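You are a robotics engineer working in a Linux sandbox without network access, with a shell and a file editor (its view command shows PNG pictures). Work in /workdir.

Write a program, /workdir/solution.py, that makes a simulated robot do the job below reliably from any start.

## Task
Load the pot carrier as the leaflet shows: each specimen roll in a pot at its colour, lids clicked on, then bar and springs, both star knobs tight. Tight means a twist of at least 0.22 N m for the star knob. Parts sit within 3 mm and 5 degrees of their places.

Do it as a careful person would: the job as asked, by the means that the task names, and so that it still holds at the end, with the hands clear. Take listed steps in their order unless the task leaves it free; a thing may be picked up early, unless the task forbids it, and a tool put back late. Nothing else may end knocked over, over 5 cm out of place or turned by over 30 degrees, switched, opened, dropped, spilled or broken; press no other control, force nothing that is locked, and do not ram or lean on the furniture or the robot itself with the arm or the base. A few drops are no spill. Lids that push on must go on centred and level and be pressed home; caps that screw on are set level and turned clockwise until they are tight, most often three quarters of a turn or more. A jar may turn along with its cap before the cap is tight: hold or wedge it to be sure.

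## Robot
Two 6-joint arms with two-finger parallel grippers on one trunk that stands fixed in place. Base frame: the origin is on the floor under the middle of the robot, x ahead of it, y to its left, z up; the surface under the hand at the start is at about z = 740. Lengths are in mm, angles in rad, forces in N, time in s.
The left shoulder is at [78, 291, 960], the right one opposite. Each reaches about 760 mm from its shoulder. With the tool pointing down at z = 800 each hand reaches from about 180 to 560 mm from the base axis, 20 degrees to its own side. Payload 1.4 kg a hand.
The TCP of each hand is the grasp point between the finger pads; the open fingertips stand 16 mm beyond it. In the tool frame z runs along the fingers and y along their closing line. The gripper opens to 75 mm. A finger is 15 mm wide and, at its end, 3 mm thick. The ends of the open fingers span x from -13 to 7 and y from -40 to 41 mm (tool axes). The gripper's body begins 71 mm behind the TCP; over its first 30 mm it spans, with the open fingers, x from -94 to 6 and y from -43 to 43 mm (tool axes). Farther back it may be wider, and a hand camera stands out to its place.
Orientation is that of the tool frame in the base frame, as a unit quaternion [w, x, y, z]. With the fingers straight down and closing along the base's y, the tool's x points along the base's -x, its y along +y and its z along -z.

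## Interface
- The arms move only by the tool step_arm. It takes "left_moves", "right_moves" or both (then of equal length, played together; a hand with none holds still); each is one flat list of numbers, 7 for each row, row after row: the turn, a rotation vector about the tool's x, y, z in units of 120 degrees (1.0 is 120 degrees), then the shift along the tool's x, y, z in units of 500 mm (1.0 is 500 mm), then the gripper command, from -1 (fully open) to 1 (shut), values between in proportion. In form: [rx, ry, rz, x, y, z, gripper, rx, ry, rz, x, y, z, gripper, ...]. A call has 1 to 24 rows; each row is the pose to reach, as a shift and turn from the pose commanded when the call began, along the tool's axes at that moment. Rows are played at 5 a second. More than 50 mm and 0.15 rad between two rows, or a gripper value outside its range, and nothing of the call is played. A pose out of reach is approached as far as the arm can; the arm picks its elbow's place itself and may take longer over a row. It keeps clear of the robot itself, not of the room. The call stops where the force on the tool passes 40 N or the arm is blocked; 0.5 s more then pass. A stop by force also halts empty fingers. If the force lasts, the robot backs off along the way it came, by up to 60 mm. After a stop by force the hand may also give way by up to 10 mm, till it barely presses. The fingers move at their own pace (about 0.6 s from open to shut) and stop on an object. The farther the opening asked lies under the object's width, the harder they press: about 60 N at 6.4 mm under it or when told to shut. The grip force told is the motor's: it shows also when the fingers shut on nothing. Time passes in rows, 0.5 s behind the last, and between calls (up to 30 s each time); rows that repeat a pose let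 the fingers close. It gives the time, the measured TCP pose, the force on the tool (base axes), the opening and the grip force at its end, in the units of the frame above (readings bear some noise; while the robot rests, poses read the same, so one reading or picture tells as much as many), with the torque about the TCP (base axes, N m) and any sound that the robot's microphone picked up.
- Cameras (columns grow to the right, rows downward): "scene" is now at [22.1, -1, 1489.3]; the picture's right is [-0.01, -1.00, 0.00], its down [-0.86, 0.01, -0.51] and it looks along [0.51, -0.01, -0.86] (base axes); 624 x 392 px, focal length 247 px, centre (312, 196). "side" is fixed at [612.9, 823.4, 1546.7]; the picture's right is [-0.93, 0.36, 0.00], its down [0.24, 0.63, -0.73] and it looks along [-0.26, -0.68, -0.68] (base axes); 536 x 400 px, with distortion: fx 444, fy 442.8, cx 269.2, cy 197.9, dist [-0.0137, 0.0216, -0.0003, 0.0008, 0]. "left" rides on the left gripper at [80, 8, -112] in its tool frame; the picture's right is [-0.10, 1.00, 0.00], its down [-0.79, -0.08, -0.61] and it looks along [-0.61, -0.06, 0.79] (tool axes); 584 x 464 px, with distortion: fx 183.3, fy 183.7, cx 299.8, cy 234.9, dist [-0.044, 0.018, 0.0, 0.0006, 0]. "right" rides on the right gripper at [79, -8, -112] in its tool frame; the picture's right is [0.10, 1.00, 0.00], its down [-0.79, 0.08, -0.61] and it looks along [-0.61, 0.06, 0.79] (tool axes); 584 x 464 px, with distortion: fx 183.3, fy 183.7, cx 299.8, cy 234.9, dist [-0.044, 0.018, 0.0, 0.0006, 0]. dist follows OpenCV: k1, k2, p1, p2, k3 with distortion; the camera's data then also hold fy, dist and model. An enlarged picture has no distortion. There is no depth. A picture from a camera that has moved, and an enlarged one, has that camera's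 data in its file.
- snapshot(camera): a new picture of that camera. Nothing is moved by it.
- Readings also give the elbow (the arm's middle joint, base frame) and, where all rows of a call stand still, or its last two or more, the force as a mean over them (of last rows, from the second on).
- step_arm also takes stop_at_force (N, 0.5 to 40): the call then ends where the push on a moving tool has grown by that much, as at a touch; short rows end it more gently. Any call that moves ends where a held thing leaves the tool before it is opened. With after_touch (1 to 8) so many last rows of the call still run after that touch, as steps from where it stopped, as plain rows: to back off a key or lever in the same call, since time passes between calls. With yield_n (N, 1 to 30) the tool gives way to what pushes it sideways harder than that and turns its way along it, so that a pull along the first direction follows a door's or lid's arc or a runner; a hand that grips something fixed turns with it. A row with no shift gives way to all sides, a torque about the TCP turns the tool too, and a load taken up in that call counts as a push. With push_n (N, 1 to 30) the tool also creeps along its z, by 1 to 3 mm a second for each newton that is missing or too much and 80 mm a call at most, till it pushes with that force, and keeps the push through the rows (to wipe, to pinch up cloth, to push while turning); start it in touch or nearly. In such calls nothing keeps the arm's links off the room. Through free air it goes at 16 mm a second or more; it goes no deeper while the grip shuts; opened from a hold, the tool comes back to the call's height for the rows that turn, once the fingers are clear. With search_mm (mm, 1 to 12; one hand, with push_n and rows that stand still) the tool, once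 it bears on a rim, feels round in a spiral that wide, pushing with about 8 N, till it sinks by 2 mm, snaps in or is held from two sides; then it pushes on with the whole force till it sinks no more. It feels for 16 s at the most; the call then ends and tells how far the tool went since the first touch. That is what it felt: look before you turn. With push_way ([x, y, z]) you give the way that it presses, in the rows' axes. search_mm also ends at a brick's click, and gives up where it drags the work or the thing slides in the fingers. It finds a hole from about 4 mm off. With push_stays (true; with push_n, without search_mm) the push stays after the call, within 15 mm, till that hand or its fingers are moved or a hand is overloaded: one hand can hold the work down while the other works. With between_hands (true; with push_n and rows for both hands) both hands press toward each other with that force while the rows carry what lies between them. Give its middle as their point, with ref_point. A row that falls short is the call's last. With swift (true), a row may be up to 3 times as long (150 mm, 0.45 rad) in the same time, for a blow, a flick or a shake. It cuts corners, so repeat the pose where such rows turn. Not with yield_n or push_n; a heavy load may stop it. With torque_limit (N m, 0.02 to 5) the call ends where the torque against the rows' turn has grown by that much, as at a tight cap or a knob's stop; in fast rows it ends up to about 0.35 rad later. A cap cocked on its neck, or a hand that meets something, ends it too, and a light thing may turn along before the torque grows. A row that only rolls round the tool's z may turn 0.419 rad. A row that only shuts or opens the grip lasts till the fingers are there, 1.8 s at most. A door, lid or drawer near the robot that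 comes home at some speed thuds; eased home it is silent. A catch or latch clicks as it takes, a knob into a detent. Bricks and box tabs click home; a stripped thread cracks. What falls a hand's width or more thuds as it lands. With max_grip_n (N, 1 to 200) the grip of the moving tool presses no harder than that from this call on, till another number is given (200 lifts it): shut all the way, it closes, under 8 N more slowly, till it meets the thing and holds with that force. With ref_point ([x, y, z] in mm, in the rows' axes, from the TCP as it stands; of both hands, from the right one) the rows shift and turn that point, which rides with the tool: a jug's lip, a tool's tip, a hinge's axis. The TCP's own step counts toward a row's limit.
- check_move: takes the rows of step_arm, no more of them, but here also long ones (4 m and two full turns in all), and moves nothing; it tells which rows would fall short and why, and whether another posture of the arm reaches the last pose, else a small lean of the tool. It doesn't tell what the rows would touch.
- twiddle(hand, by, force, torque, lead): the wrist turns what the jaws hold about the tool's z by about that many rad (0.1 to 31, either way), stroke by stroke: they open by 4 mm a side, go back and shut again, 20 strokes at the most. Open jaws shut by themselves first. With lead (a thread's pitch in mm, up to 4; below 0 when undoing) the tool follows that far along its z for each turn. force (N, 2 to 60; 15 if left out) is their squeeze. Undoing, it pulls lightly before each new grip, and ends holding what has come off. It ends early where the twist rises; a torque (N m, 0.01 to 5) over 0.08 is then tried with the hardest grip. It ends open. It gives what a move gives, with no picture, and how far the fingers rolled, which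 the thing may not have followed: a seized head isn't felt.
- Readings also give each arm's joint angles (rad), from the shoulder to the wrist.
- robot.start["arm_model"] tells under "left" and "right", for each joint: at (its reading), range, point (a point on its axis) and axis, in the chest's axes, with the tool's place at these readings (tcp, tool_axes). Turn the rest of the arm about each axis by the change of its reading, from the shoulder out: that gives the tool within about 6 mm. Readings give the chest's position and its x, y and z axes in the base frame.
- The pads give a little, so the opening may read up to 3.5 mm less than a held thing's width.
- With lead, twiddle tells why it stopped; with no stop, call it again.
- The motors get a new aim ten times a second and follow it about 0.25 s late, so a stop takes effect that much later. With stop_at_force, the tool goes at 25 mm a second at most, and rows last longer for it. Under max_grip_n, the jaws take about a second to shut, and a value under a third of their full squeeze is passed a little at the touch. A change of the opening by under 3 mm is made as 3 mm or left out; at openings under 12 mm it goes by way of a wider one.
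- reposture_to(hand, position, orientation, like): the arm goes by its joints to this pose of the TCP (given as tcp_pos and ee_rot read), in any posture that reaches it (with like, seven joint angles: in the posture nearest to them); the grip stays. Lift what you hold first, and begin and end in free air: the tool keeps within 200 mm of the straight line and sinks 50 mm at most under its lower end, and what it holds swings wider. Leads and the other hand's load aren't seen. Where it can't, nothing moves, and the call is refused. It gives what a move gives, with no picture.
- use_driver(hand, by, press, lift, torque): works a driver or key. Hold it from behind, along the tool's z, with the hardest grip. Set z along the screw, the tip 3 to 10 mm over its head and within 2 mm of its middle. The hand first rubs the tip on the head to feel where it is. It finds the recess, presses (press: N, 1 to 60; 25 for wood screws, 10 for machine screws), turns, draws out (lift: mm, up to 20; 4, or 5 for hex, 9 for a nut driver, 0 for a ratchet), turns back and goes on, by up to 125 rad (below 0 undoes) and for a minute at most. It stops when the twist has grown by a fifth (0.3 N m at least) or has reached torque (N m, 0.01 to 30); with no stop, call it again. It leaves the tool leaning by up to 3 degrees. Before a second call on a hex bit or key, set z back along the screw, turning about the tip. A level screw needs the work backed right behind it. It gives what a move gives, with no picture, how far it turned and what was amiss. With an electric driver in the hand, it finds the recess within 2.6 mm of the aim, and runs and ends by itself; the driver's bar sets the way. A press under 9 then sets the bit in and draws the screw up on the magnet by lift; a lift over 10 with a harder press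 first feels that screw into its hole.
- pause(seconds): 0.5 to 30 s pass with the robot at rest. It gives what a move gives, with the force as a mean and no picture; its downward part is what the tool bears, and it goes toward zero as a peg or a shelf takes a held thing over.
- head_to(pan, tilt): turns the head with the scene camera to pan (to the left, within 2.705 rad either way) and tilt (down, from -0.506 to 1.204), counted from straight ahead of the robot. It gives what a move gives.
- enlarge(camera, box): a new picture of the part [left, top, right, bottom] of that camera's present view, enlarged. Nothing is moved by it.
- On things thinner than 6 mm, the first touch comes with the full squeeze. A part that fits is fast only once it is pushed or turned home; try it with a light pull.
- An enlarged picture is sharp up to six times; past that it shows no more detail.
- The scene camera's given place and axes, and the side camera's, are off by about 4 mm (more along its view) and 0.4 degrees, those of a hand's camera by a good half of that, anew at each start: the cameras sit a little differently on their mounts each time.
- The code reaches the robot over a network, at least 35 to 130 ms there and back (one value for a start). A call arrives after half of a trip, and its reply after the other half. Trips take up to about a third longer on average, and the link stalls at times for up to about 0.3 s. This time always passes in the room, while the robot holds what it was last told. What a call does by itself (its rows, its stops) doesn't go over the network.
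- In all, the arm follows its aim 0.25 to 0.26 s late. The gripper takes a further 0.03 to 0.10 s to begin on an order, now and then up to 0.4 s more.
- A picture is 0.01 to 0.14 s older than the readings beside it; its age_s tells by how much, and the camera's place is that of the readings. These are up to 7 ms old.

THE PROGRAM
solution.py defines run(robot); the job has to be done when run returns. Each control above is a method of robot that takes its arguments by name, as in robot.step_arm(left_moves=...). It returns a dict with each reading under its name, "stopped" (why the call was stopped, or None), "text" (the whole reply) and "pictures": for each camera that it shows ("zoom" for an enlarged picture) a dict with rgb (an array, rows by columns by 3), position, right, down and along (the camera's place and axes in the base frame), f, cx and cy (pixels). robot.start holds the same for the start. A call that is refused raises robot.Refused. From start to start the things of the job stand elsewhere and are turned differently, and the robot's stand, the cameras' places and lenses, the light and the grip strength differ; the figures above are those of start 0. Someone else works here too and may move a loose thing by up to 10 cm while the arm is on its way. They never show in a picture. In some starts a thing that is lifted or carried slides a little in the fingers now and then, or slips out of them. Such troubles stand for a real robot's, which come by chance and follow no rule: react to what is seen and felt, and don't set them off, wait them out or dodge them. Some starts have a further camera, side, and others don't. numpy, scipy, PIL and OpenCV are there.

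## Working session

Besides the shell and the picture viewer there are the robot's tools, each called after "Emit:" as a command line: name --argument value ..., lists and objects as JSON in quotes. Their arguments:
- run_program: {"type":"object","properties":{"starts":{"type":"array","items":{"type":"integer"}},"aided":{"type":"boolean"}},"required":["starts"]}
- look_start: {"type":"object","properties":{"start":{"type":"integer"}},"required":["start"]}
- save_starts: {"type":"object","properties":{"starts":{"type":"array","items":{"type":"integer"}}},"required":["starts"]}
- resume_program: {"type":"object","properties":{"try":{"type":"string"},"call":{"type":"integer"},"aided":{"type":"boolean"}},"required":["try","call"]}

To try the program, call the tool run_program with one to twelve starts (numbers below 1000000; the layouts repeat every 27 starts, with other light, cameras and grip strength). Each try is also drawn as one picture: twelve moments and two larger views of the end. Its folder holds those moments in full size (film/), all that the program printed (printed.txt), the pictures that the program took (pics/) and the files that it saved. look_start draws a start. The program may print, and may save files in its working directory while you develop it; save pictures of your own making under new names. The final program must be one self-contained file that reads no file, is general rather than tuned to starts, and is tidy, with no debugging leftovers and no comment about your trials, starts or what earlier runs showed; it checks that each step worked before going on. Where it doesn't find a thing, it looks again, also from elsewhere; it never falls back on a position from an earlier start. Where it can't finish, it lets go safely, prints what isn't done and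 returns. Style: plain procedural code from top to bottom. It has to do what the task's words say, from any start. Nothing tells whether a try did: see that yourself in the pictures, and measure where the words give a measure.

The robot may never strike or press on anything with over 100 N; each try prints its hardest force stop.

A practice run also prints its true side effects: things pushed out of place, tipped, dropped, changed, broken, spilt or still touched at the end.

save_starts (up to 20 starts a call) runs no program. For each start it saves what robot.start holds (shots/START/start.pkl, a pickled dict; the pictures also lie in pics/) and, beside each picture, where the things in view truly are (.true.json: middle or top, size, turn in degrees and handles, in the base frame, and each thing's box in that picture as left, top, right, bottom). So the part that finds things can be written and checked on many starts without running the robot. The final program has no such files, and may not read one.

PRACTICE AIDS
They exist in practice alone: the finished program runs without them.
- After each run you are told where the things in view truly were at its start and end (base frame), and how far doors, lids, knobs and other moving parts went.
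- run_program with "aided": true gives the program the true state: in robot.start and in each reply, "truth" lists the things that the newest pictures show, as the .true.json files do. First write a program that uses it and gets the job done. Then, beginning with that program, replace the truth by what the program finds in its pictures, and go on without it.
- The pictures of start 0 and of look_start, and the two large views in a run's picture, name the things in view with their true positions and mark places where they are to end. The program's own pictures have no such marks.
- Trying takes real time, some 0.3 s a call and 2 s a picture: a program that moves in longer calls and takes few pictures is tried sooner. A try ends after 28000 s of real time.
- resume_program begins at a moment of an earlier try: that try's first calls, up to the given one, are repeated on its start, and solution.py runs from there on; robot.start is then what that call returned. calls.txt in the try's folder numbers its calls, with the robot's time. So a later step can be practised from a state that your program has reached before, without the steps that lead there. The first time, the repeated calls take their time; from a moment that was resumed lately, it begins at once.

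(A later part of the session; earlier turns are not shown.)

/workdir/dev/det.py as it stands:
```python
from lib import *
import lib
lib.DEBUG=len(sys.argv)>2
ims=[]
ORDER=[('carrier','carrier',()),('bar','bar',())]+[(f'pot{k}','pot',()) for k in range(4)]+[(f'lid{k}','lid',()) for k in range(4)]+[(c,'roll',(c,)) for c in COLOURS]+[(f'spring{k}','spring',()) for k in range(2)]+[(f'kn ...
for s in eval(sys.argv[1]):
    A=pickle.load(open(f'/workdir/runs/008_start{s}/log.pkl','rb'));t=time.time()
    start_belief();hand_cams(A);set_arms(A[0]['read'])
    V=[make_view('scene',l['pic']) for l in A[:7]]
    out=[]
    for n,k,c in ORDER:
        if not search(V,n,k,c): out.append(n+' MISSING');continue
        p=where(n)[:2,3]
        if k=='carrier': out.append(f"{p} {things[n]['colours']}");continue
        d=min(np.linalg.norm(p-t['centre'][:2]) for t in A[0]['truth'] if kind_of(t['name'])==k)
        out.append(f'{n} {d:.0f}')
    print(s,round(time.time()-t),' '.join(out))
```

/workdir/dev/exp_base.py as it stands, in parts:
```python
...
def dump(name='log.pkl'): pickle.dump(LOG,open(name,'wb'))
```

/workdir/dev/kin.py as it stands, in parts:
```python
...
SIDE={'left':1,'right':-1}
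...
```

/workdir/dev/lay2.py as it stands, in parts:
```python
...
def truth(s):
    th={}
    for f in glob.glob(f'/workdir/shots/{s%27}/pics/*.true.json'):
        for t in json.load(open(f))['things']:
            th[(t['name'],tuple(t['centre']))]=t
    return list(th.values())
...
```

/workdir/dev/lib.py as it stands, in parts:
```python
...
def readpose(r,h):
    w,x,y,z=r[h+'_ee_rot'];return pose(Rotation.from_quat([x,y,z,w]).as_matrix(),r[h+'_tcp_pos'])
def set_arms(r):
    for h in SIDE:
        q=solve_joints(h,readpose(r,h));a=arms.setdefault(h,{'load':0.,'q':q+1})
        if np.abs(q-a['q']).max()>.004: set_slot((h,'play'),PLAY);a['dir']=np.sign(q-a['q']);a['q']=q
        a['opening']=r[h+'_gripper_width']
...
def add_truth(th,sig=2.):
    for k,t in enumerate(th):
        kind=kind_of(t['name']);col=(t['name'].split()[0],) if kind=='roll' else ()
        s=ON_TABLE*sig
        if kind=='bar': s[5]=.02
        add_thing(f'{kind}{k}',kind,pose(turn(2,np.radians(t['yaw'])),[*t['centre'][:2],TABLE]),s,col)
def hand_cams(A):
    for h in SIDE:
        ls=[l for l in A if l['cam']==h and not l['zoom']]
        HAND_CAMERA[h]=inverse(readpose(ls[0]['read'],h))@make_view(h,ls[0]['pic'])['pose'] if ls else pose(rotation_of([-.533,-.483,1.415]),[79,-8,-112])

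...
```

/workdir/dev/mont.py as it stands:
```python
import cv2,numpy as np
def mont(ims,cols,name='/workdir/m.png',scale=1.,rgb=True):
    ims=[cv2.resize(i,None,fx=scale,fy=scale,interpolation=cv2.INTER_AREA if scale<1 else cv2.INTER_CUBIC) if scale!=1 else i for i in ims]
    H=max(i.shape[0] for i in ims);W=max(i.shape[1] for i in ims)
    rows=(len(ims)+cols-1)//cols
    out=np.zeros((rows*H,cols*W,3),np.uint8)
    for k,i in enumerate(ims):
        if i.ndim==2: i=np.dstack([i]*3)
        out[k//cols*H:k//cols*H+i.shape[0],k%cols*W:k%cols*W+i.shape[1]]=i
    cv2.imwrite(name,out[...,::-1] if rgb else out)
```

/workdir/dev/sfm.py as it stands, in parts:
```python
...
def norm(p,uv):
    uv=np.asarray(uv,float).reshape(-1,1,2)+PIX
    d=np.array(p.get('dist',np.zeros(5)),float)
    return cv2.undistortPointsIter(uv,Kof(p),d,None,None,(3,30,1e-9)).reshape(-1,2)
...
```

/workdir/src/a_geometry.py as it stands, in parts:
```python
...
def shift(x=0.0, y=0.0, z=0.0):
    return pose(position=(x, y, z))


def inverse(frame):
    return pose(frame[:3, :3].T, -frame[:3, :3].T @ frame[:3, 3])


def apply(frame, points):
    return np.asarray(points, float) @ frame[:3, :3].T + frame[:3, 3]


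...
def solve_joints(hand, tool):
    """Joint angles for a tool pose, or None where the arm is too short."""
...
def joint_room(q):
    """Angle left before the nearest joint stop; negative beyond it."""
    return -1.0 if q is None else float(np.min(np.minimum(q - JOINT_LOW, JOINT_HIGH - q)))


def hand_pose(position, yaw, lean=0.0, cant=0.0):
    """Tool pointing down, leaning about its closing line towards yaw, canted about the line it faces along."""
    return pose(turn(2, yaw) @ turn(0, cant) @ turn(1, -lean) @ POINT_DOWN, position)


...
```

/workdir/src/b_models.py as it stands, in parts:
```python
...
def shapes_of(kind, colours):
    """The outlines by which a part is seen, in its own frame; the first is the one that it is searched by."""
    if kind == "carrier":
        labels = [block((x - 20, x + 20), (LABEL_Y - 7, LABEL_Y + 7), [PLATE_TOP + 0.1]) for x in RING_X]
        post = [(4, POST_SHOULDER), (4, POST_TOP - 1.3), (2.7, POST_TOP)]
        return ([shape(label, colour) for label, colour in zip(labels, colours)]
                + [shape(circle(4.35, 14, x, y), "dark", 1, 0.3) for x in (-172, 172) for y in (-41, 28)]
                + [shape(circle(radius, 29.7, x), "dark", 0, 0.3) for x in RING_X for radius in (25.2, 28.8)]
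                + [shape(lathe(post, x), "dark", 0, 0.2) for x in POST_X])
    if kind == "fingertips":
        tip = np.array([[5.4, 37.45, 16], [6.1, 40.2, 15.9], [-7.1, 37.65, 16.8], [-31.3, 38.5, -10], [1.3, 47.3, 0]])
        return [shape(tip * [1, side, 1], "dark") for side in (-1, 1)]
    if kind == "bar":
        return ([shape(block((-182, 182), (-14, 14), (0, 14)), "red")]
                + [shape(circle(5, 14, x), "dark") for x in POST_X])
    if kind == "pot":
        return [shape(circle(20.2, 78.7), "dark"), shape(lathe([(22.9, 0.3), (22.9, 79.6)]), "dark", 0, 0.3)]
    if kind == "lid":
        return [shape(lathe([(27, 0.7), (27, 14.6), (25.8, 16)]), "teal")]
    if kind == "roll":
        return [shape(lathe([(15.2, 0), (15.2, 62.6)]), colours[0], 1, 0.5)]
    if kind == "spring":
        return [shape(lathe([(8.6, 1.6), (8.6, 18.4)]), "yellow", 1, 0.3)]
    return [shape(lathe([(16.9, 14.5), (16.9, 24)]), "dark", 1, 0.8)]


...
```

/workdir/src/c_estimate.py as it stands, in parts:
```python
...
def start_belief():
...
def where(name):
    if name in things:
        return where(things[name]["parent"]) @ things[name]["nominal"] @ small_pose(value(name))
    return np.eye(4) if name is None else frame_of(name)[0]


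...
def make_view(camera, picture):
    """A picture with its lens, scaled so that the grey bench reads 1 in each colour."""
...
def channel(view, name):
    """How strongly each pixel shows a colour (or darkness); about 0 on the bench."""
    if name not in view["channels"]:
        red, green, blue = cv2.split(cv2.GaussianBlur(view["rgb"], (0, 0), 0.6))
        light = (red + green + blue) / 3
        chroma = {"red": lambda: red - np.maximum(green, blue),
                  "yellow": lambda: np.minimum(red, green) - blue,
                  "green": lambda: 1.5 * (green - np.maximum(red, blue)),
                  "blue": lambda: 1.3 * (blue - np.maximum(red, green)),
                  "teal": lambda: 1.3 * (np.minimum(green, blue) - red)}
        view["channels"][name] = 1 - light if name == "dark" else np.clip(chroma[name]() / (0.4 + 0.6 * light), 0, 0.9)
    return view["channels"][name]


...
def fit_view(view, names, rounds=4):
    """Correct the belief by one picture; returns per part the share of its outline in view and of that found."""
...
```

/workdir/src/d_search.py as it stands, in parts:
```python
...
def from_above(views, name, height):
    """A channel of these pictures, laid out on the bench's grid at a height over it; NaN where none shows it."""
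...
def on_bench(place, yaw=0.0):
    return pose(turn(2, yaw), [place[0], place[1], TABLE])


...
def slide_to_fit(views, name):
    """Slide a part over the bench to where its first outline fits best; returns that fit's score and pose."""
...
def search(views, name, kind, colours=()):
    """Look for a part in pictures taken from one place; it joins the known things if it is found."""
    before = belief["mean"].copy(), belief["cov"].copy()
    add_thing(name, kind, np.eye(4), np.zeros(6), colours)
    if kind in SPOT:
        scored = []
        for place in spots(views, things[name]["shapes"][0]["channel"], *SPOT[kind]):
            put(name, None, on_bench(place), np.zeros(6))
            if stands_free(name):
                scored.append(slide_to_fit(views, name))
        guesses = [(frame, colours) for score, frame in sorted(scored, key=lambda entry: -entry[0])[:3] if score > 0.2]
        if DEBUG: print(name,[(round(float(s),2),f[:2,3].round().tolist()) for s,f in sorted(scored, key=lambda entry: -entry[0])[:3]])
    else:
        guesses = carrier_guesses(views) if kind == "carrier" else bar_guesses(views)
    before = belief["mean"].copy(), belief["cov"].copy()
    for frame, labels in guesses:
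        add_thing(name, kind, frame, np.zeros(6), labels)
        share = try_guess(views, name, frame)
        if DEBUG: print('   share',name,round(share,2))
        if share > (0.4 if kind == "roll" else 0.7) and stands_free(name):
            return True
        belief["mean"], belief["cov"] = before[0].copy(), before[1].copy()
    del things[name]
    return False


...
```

View /workdir/m.png

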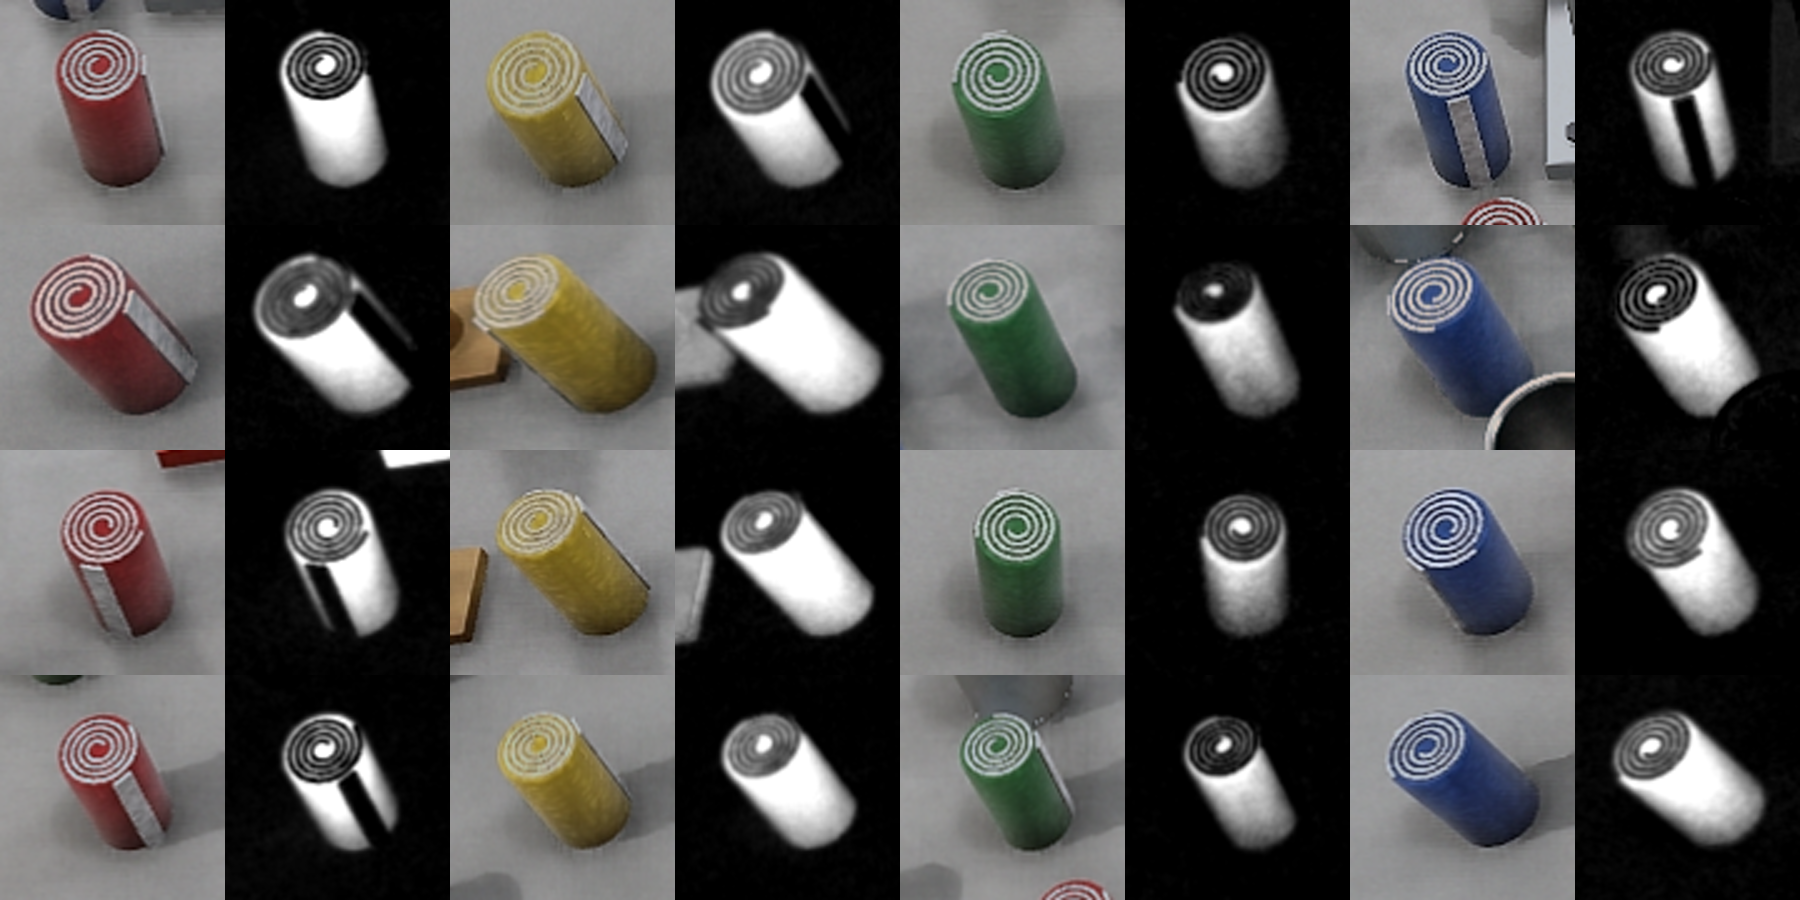

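```bash
cd /workdir && python - <<'E'
s=open('src/c_estimate.py').read()
s=s.replace('''    if name not in view["channels"]:
        red,''','''    if name.startswith("pale "):
        return view["channels"].setdefault(name, np.clip(3 * channel(view, name[5:]) - 0.06, 0, 0.4)) if name not in view["channels"] else view["channels"][name]
    if name not in view["channels"]:
        red,''')
s=s.replace('''    if name.startswith("pale "):
        return view["channels"].setdefault(name, np.clip(3 * channel(view, name[5:]) - 0.06, 0, 0.4)) if name not in view["channels"] else view["channels"][name]
    if name not in view["channels"]:
''','''    if name not in view["channels"] and name.startswith("pale "):
        view["channels"][name] = np.clip(3 * channel(view, name[5:]) - 0.1, 0, 0.4)
    if name not in view["channels"]:
''')
open('src/c_estimate.py','w').write(s)
s=open('src/b_models.py').read()
s=s.replace("[(15.2, 0), (15.2, 62.6)]), colours[0], 1, 0.5)","[(15.6, 0), (15.6, 63)]), \"pale \" + colours[0], 1, 0.6)")
open('src/b_models.py','w').write(s)
s=open('src/d_search.py').read()
s=s.replace('''                scored.append(slide_to_fit(views, name))''','''                score, frame = slide_to_fit(views, name)
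                scored.append((score - max(np.linalg.norm(frame[:3, 3] - where("carrier")[:3, 3]) - 450, 0) / 600, frame))''')
open('src/d_search.py','w').write(s)
E
cd dev; python det.py "[30,32,34,38,45,50]" 1 | grep -A1 -E "^(red|yellow|green|blue|[0-9])" | grep -v "^--" | grep -v carrier | paste - - | cut -c1-200
```

```text
red [(0.95, [437.0, 90.0]), (0.32, [332.0, 191.0]), (0.3, [542.0, -706.0])]	   share red 1.0
yellow [(0.81, [332.0, 195.0]), (0.4, [468.0, -719.0]), (0.32, [585.0, -766.0])]	   share yellow 0.93
green [(0.69, [335.0, 76.0]), (0.48, [549.0, -645.0]), (0.43, [581.0, -693.0])]	   share green 0.81
blue [(0.91, [513.0, 110.0]), (0.27, [496.0, -631.0]), (0.19, [469.0, -597.0])]	   share blue 0.95
30 9 [ 551.29 -104.47] ['red', 'yellow', 'green', 'blue'] bar 4 pot0 5 pot1 6 pot2 6 pot3 5 lid0 6 lid1 6 lid2 5 lid3 5 red 4 yellow 3 green 4 blue 5 spring0 4 spring1 4 knob0 3 knob1 66	red [(0.81, [
   share red 0.83	yellow [(0.58, [525.0, 418.0]), (0.44, [515.0, -663.0]), (0.36, [633.0, -706.0])]
   share yellow 0.85	green [(0.65, [544.0, 171.0]), (0.47, [596.0, -597.0]), (0.26, [645.0, -643.0])]
   share green 0.71	blue [(0.75, [483.0, 216.0]), (0.32, [542.0, -578.0]), (0.26, [515.0, -545.0])]
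   share blue 1.0	32 7 [599.55 -54.35] ['red', 'yellow', 'green', 'blue'] bar 3 pot0 6 pot1 8 pot2 4 pot3 6 lid0 8 lid1 7 lid2 7 lid3 6 red 4 yellow 7 green 6 blue 6 spring0 5 spring1 5 knob0 6 knob1 
red [(0.32, [536.0, 545.0]), (0.29, [639.0, 487.0]), (0.28, [554.0, 563.0])]	   share red 0.2
yellow [(0.42, [447.0, 241.0]), (0.4, [800.0, -74.0]), (0.29, [553.0, 54.0])]	   share yellow 0.46
green [(0.47, [812.0, 37.0]), (0.07, [588.0, 501.0])]	   share green 0.72
blue [(0.3, [726.0, 13.0]), (0.27, [759.0, 6.0]), (0.08, [745.0, -54.0])]	   share blue 0.31
34 7 [430.86 417.77] ['red', 'yellow', 'green', 'blue'] bar 10 pot0 527 pot1 318 pot2 MISSING pot3 MISSING lid0 11 lid1 12 lid2 12 lid3 12 red MISSING yellow 815 green 754 blue 727 spring0 10 spring1 
   share red 0.88	yellow [(0.97, [493.0, 359.0]), (0.95, [492.0, 358.0]), (0.39, [461.0, -715.0])]
   share yellow 1.0	green [(0.72, [358.0, -32.0]), (0.45, [546.0, -646.0]), (0.37, [580.0, -698.0])]
   share green 0.78	blue [(0.98, [363.0, 177.0]), (0.3, [492.0, -637.0]), (0.26, [462.0, -594.0])]
   share blue 1.0	38 8 [ 549.12 -105.13] ['red', 'yellow', 'green', 'blue'] bar 5 pot0 7 pot1 7 pot2 7 pot3 8 lid0 9 lid1 7 lid2 6 lid3 7 red 4 yellow 6 green 4 blue 5 spring0 6 spring1 7 knob0 216 kn
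red [(0.88, [388.0, 108.0]), (0.58, [437.0, 219.0]), (0.43, [591.0, -709.0])]	   share red 0.95
yellow [(0.99, [440.0, 220.0]), (0.99, [439.0, 220.0]), (0.44, [508.0, -709.0])]	   share yellow 1.0
green [(0.82, [470.0, 132.0]), (0.53, [596.0, -645.0]), (0.41, [633.0, -696.0])]	   share green 0.97
blue [(0.96, [404.0, 302.0]), (0.28, [513.0, -596.0]), (0.26, [539.0, -635.0])]	   share blue 1.0
45 7 [ 599.35 -107.51] ['red', 'yellow', 'green', 'blue'] bar 6 pot0 7 pot1 7 pot2 8 pot3 10 lid0 10 lid1 11 lid2 9 lid3 8 red 5 yellow 5 green 5 blue 6 spring0 8 spring1 9 knob0 8 knob1 123	red [(0.3
   share red 0.2	yellow [(0.44, [827.0, -101.0]), (0.37, [512.0, 54.0]), (0.32, [591.0, 54.0])]
   share yellow 0.62	green [(0.63, [278.0, 520.0]), (0.46, [835.0, 3.0]), (0.07, [595.0, 465.0])]
   share green 0.62	blue [(0.37, [787.0, -24.0]), (0.3, [744.0, -18.0]), (0.2, [807.0, -23.0])]
   share blue 0.49	50 6 [456.74 386.97] ['red', 'yellow', 'green', 'blue'] bar 4 pot0 3 pot1 1 pot2 453 pot3 273 lid0 5 lid1 4 lid2 5 lid3 5 red MISSING yellow 831 green 2 blue 740 spring0 5 spring1 5
```

```bash
cd /workdir/dev && cat > clut.py <<'E'
from lib import *
ims=[]
ORDER=[('carrier','carrier',()),('bar','bar',())]+[(f'pot{k}','pot',()) for k in range(4)]+[(f'lid{k}','lid',()) for k in range(4)]+[(c,'roll',(c,)) for c in COLOURS]+[(f'spring{k}','spring',()) for k in range(2)]+[(f'knob{k}','knob',()) for k in range(2)]
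for s in (30,32,38,45,50):
    A=pickle.load(open(f'/workdir/runs/008_start{s}/log.pkl','rb'));t=time.time()
    start_belief();hand_cams(A);set_arms(A[0]['read'])
    V=[make_view('scene',l['pic']) for l in A[:7]]
    for v in V:
        rgb=cv2.GaussianBlur(v['rgb'],(0,0),.8);light=rgb.mean(2);k=np.ones((5,5))
        v['channels'].update(R=rgb[...,0].copy(),G=rgb[...,1].copy(),B=rgb[...,2].copy(),E=(cv2.dilate(light,k)-cv2.erode(light,k))/(cv2.dilate(light,k)+.1),C=np.ptp(rgb,axis=2)/(light+.2))
    f=lambda n:np.nan_to_num(from_above(V,n,0))[::-1,::-1]
    ims+=[(np.dstack([f(c) for c in 'RGB'])*150).clip(0,255).astype(np.uint8),(f('E')*600).clip(0,255).astype(np.uint8),(f('C')*1500).clip(0,255).astype(np.uint8)]
mont(ims,3,scale=1.1)
E
python clut.py
```

```text
(no output)
```

View /workdir/m.png

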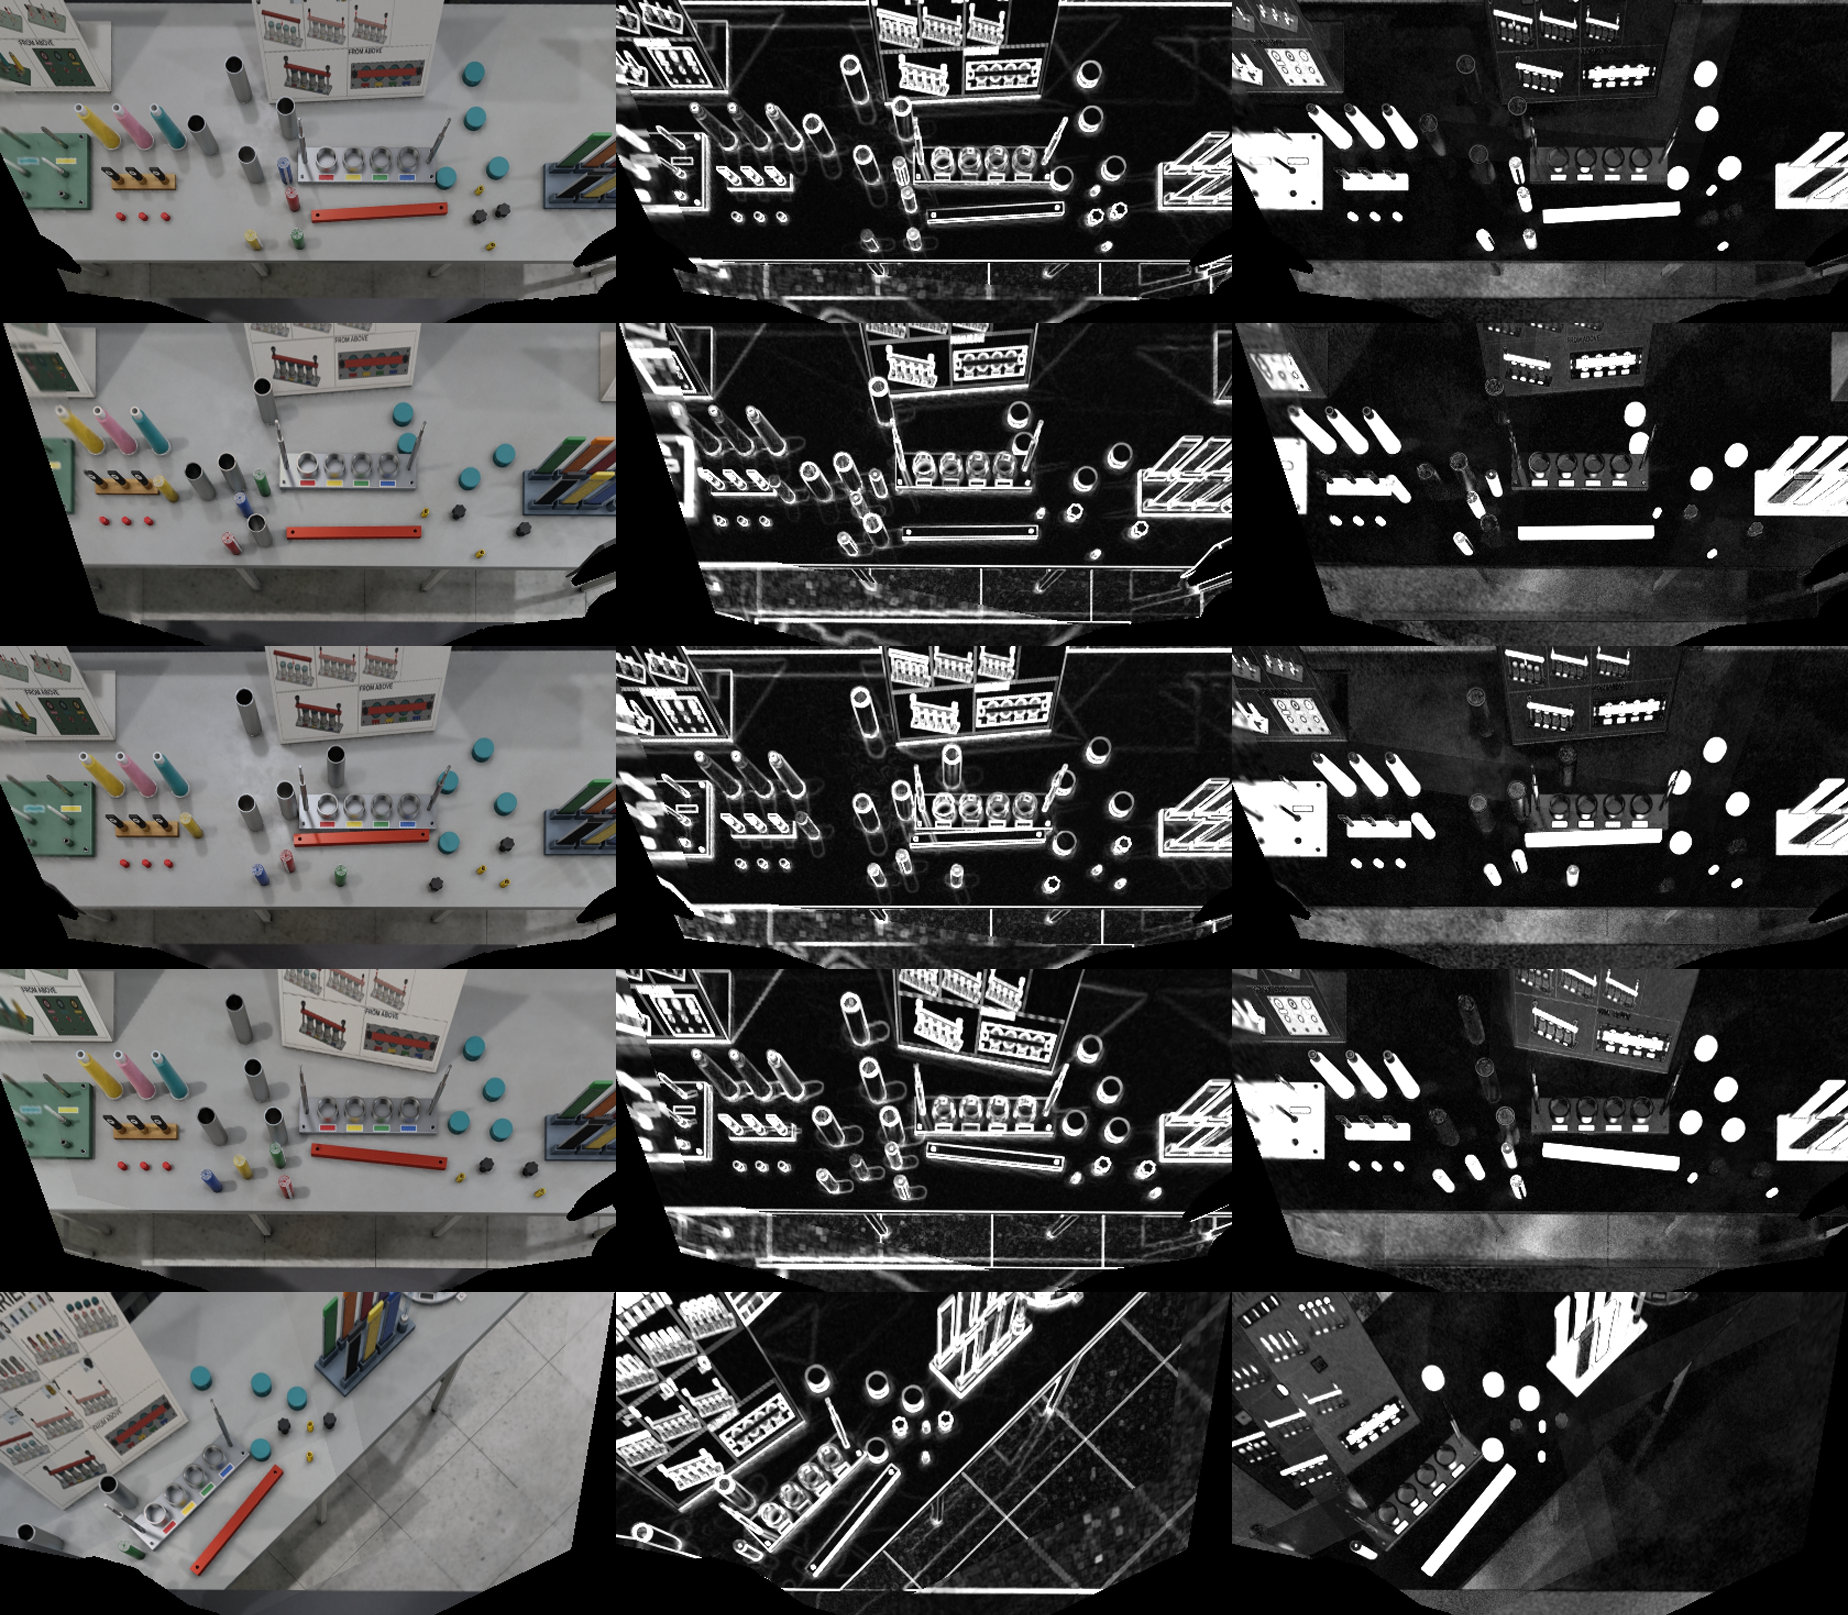

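```bash
cd /workdir
cd dev && cat > cars.py <<'E'
from lib import *
from lay2 import truth
import json
out={}
for s in range(27):
    d=pickle.load(open(f'/workdir/shots/{s}/start.pkl','rb'))
    start_belief()
    for h in SIDE: HAND_CAMERA[h]=inverse(readpose(d,h))@make_view(h,d['pictures'][h])['pose']
    set_arms(d);v=make_view('scene',d['pictures']['scene'])
    ok=search([v],'carrier','carrier')
    if not ok:
        for h in SIDE:
            ok=search([make_view(h,d['pictures'][h])],'carrier','carrier')
            if ok: print('hand',end=' ');break
    if not ok: print(s,'none');continue
    add_truth(truth(s),.4);fit_view(v,list(things));F=where('carrier');out[s]=[F[0,3],F[1,3],np.arctan2(F[1,0],F[0,0])]
    b=[t for t in truth(s) if 'bar' in t['name']][0]
    print(s,np.round(out[s],2),''.join(c[0] for c in things['carrier']['colours']),'bar',apply(inverse(F),b['centre'])[:2].round(),round((b['yaw']-np.degrees(out[s][2])+90)%180-90),end=' | ')
json.dump(out,open('carriers.json','w'))
E
python cars.py
```

```text
0 [548.98   0.22  -1.57] rygb bar [ -21. -122.] -6 | 1 [549.16  49.79  -1.57] rygb bar [ 26. -96.] 1 | 2 [449.62  50.03  -1.57] rygb bar [ -46. -167.] 11 | 3 [ 549.39 -100.69   -1.57] rygb bar [  33. -132.] 4 | 4 [499.31 -50.18  -1.57] rygb bar [-24. -80.] 3 | 5 [598.96 -50.03  -1.57] rygb bar [  16. -172.] 1 | 6 [498.81  -0.27  -1.57] rygb bar [  26. -140.] -1 | 7 [424.06 423.68  -0.78] rygb bar [  30. -129.] 0 | 8 [499.39 -99.75  -1.57] rygb bar [  36. -112.] 5 | 9 [499.63 -50.25  -1.57] rygb bar [  13. -108.] 10 | 10 [ 548.9  -100.32   -1.57] rygb bar [ -14. -165.] 1 | 11 none
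12 [498.98  50.14  -1.57] rygb bar [  25. -120.] 7 | 13 [549.33 -49.79  -1.57] rygb bar [   7. -153.] 2 | 14 [449.29 -49.43  -1.57] rygb bar [ -15. -141.] -7 | 15 [449.02  49.86  -1.57] rygb bar [  19. -111.] -6 | 16 [499.47 -50.75  -1.56] rygb bar [  81. -143.] 8 | 17 [549.17 -99.66  -1.56] rygb bar [   8. -107.] -12 | 18 [599.2  -99.81  -1.57] rygb bar [  30. -115.] -6 | 19 [548.43 -50.21  -1.57] rygb bar [   4. -101.] 7 | 20 [548.98  49.46  -1.57] rygb bar [  50. -121.] -8 | 21 [499.34  49.71  -1.57] rygb bar [  25. -166.] -9 | 22 [449.51 -49.56  -1.57] rygb bar [ -9. -97.] -7 | 23 [459.   387.92  -0.79] rygb bar [  35. -153.] 6 | 24 [ 499.29 -122.16   -1.57] ygbr bar [ -37. -163.] 6 | hand 25 [499.01  50.39  -1.57] rygb bar [ -36. -136.] -2 | hand 26 [496.91 -44.63  -1.58] rygb bar [  57. -157.] -11 | 
```

```bash
cd /workdir/dev && python - <<'E'
import json
c=json.load(open('carriers.json'));c['11']=[549.,-100.,-1.571];c['24']=[499.3,-50.,-1.571];c['26']=[499.,-50.,-1.571]
json.dump(c,open('carriers.json','w'))
E
cat > barr.py <<'E'
from lib import *
import json
C=json.load(open('carriers.json'))
seen=set()
for s,(x,y,a) in C.items():
    k=(round(x/10),round(y/10))
    if k in seen: continue
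    seen.add(k);F=on_bench([x,y],a);res=[]
    for off in (0,30,60):
      best=None
      for cant in range(0,40,2):
        for h in SIDE:
          for flip in (0,np.pi):
            for lean in range(-50,66,5):
              for o in(-off,off):
                for sg in (1,-1):
                    T=F@shift(o,0,153)@hand_pose([0,0,0],flip,np.radians(lean),sg*np.radians(cant))@shift(z=-10)
                    q=solve_joints(h,T)
                    if joint_room(q)>.06 and q[2]>-1.33+.3 and (best is None or abs(lean)<abs(best[2])): best=(cant,h,lean,round(flip),o)
        if best: break
      res.append(best)
    print(s,k,res)
E
python barr.py
```

```text
0 (55, 0) [(0, 'left', -30, 3, 0), (0, 'left', -25, 3, -30), (0, 'left', -20, 3, -60)]
1 (55, 5) [(0, 'left', -20, 3, 0), (0, 'left', -15, 3, -30), (0, 'left', -15, 3, -60)]
2 (45, 5) [(0, 'left', 0, 0, 0), (0, 'left', 0, 0, -30), (0, 'left', 0, 0, -60)]
3 (55, -10) [(0, 'right', -15, 0, 0), (0, 'right', -10, 0, 30), (0, 'right', -10, 0, 60)]
4 (50, -5) [(0, 'right', -5, 0, 0), (0, 'right', 0, 0, 30), (0, 'right', 0, 0, 60)]
5 (60, -5) [(2, 'right', 65, 3, 0), (2, 'right', 65, 3, -30), (2, 'left', 65, 0, -60)]
6 (50, 0) [(0, 'left', 25, 0, 0), (0, 'right', -10, 0, 30), (0, 'left', 0, 3, -60)]
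7 (42, 42) [(0, 'left', 0, 0, 0), (0, 'left', 0, 0, -30), (0, 'left', 0, 0, -60)]
8 (50, -10) [(0, 'right', 0, 0, 0), (0, 'right', 0, 0, -30), (0, 'right', 0, 0, 60)]
12 (50, 5) [(0, 'left', -5, 3, 0), (0, 'left', 0, 3, -30), (0, 'left', 0, 3, -60)]
13 (55, -5) [(0, 'right', -20, 0, 0), (0, 'right', -15, 0, 30), (0, 'right', -15, 0, 60)]
14 (45, -5) [(0, 'right', 0, 3, 0), (0, 'right', 0, 0, 30), (0, 'right', 0, 0, 60)]
18 (60, -10) [(4, 'right', 65, 3, 0), (2, 'right', 65, 3, -30), (2, 'right', 65, 3, -60)]
23 (46, 39) [(0, 'left', 0, 0, 0), (0, 'left', 0, 0, -30), (0, 'left', 0, 0, -60)]
```

```bash
cd /workdir/dev && cat > barr.py <<'E'
from lib import *
for x,y in((600,-50),(600,-100),(550,0)):
    F=on_bench([x,y],-np.pi/2)
    for off in (0,30,60,90):
      res=[]
      for h in SIDE:
       for flip in (0,np.pi):
        best=None
        for cant in range(0,40,1):
            for lean in range(-28,46,4):
              for o in(-off,off):
                for sg in (1,-1):
                    T=F@shift(o,0,153)@hand_pose([0,0,0],flip,np.radians(lean),sg*np.radians(cant))@shift(z=-10)
                    q=solve_joints(h,T)
                    if joint_room(q)>.06 and q[2]>-1.33+.25 and (best is None or abs(lean)<abs(best[2])): best=(cant,h,lean,round(flip),o)
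            if best: break
        res.append(best)
      print(x,y,off,res)
E
python barr.py
```

```text
600 -50 0 [(18, 'left', 44, 0, 0), (20, 'left', -28, 3, 0), (10, 'right', -28, 0, 0), (10, 'right', 44, 3, 0)]
600 -50 30 [(15, 'left', 44, 0, -30), (15, 'left', -28, 3, -30), (9, 'right', -28, 0, 30), (9, 'right', 44, 3, 30)]
600 -50 60 [(12, 'left', 44, 0, -60), (12, 'left', -28, 3, -60), (8, 'right', -28, 0, 60), (8, 'right', 44, 3, 60)]
600 -50 90 [(10, 'left', 44, 0, -90), (10, 'left', -28, 3, -90), (8, 'right', -24, 0, 90), (8, 'right', 40, 3, 90)]
600 -100 0 [(25, 'left', 44, 0, 0), (38, 'left', -28, 3, 0), (8, 'right', -28, 0, 0), (8, 'right', 44, 3, 0)]
600 -100 30 [(21, 'left', 44, 0, -30), (30, 'left', -28, 3, -30), (8, 'right', -24, 0, 30), (8, 'right', 44, 3, 30)]
600 -100 60 [(17, 'left', 44, 0, -60), (17, 'left', -28, 3, -60), (8, 'right', -24, 0, 60), (8, 'right', 40, 3, 60)]
600 -100 90 [(14, 'left', 44, 0, -90), (14, 'left', -28, 3, -90), (8, 'right', -24, 0, 90), (8, 'right', 44, 3, 90)]
550 0 0 [(0, 'left', 44, 0, 0), (0, 'left', -28, 3, 0), (0, 'right', -28, 0, 0), (0, 'right', 44, 3, 0)]
550 0 30 [(0, 'left', 44, 0, -30), (0, 'left', -24, 3, -30), (0, 'right', -24, 0, 30), (0, 'right', 44, 3, 30)]
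550 0 60 [(0, 'left', 40, 0, -60), (0, 'left', -20, 3, -60), (0, 'right', -20, 0, 60), (0, 'right', 40, 3, 60)]
550 0 90 [(0, 'left', 32, 0, -90), (0, 'left', -16, 3, -90), (0, 'right', -16, 0, 90), (0, 'right', 32, 3, 90)]
```

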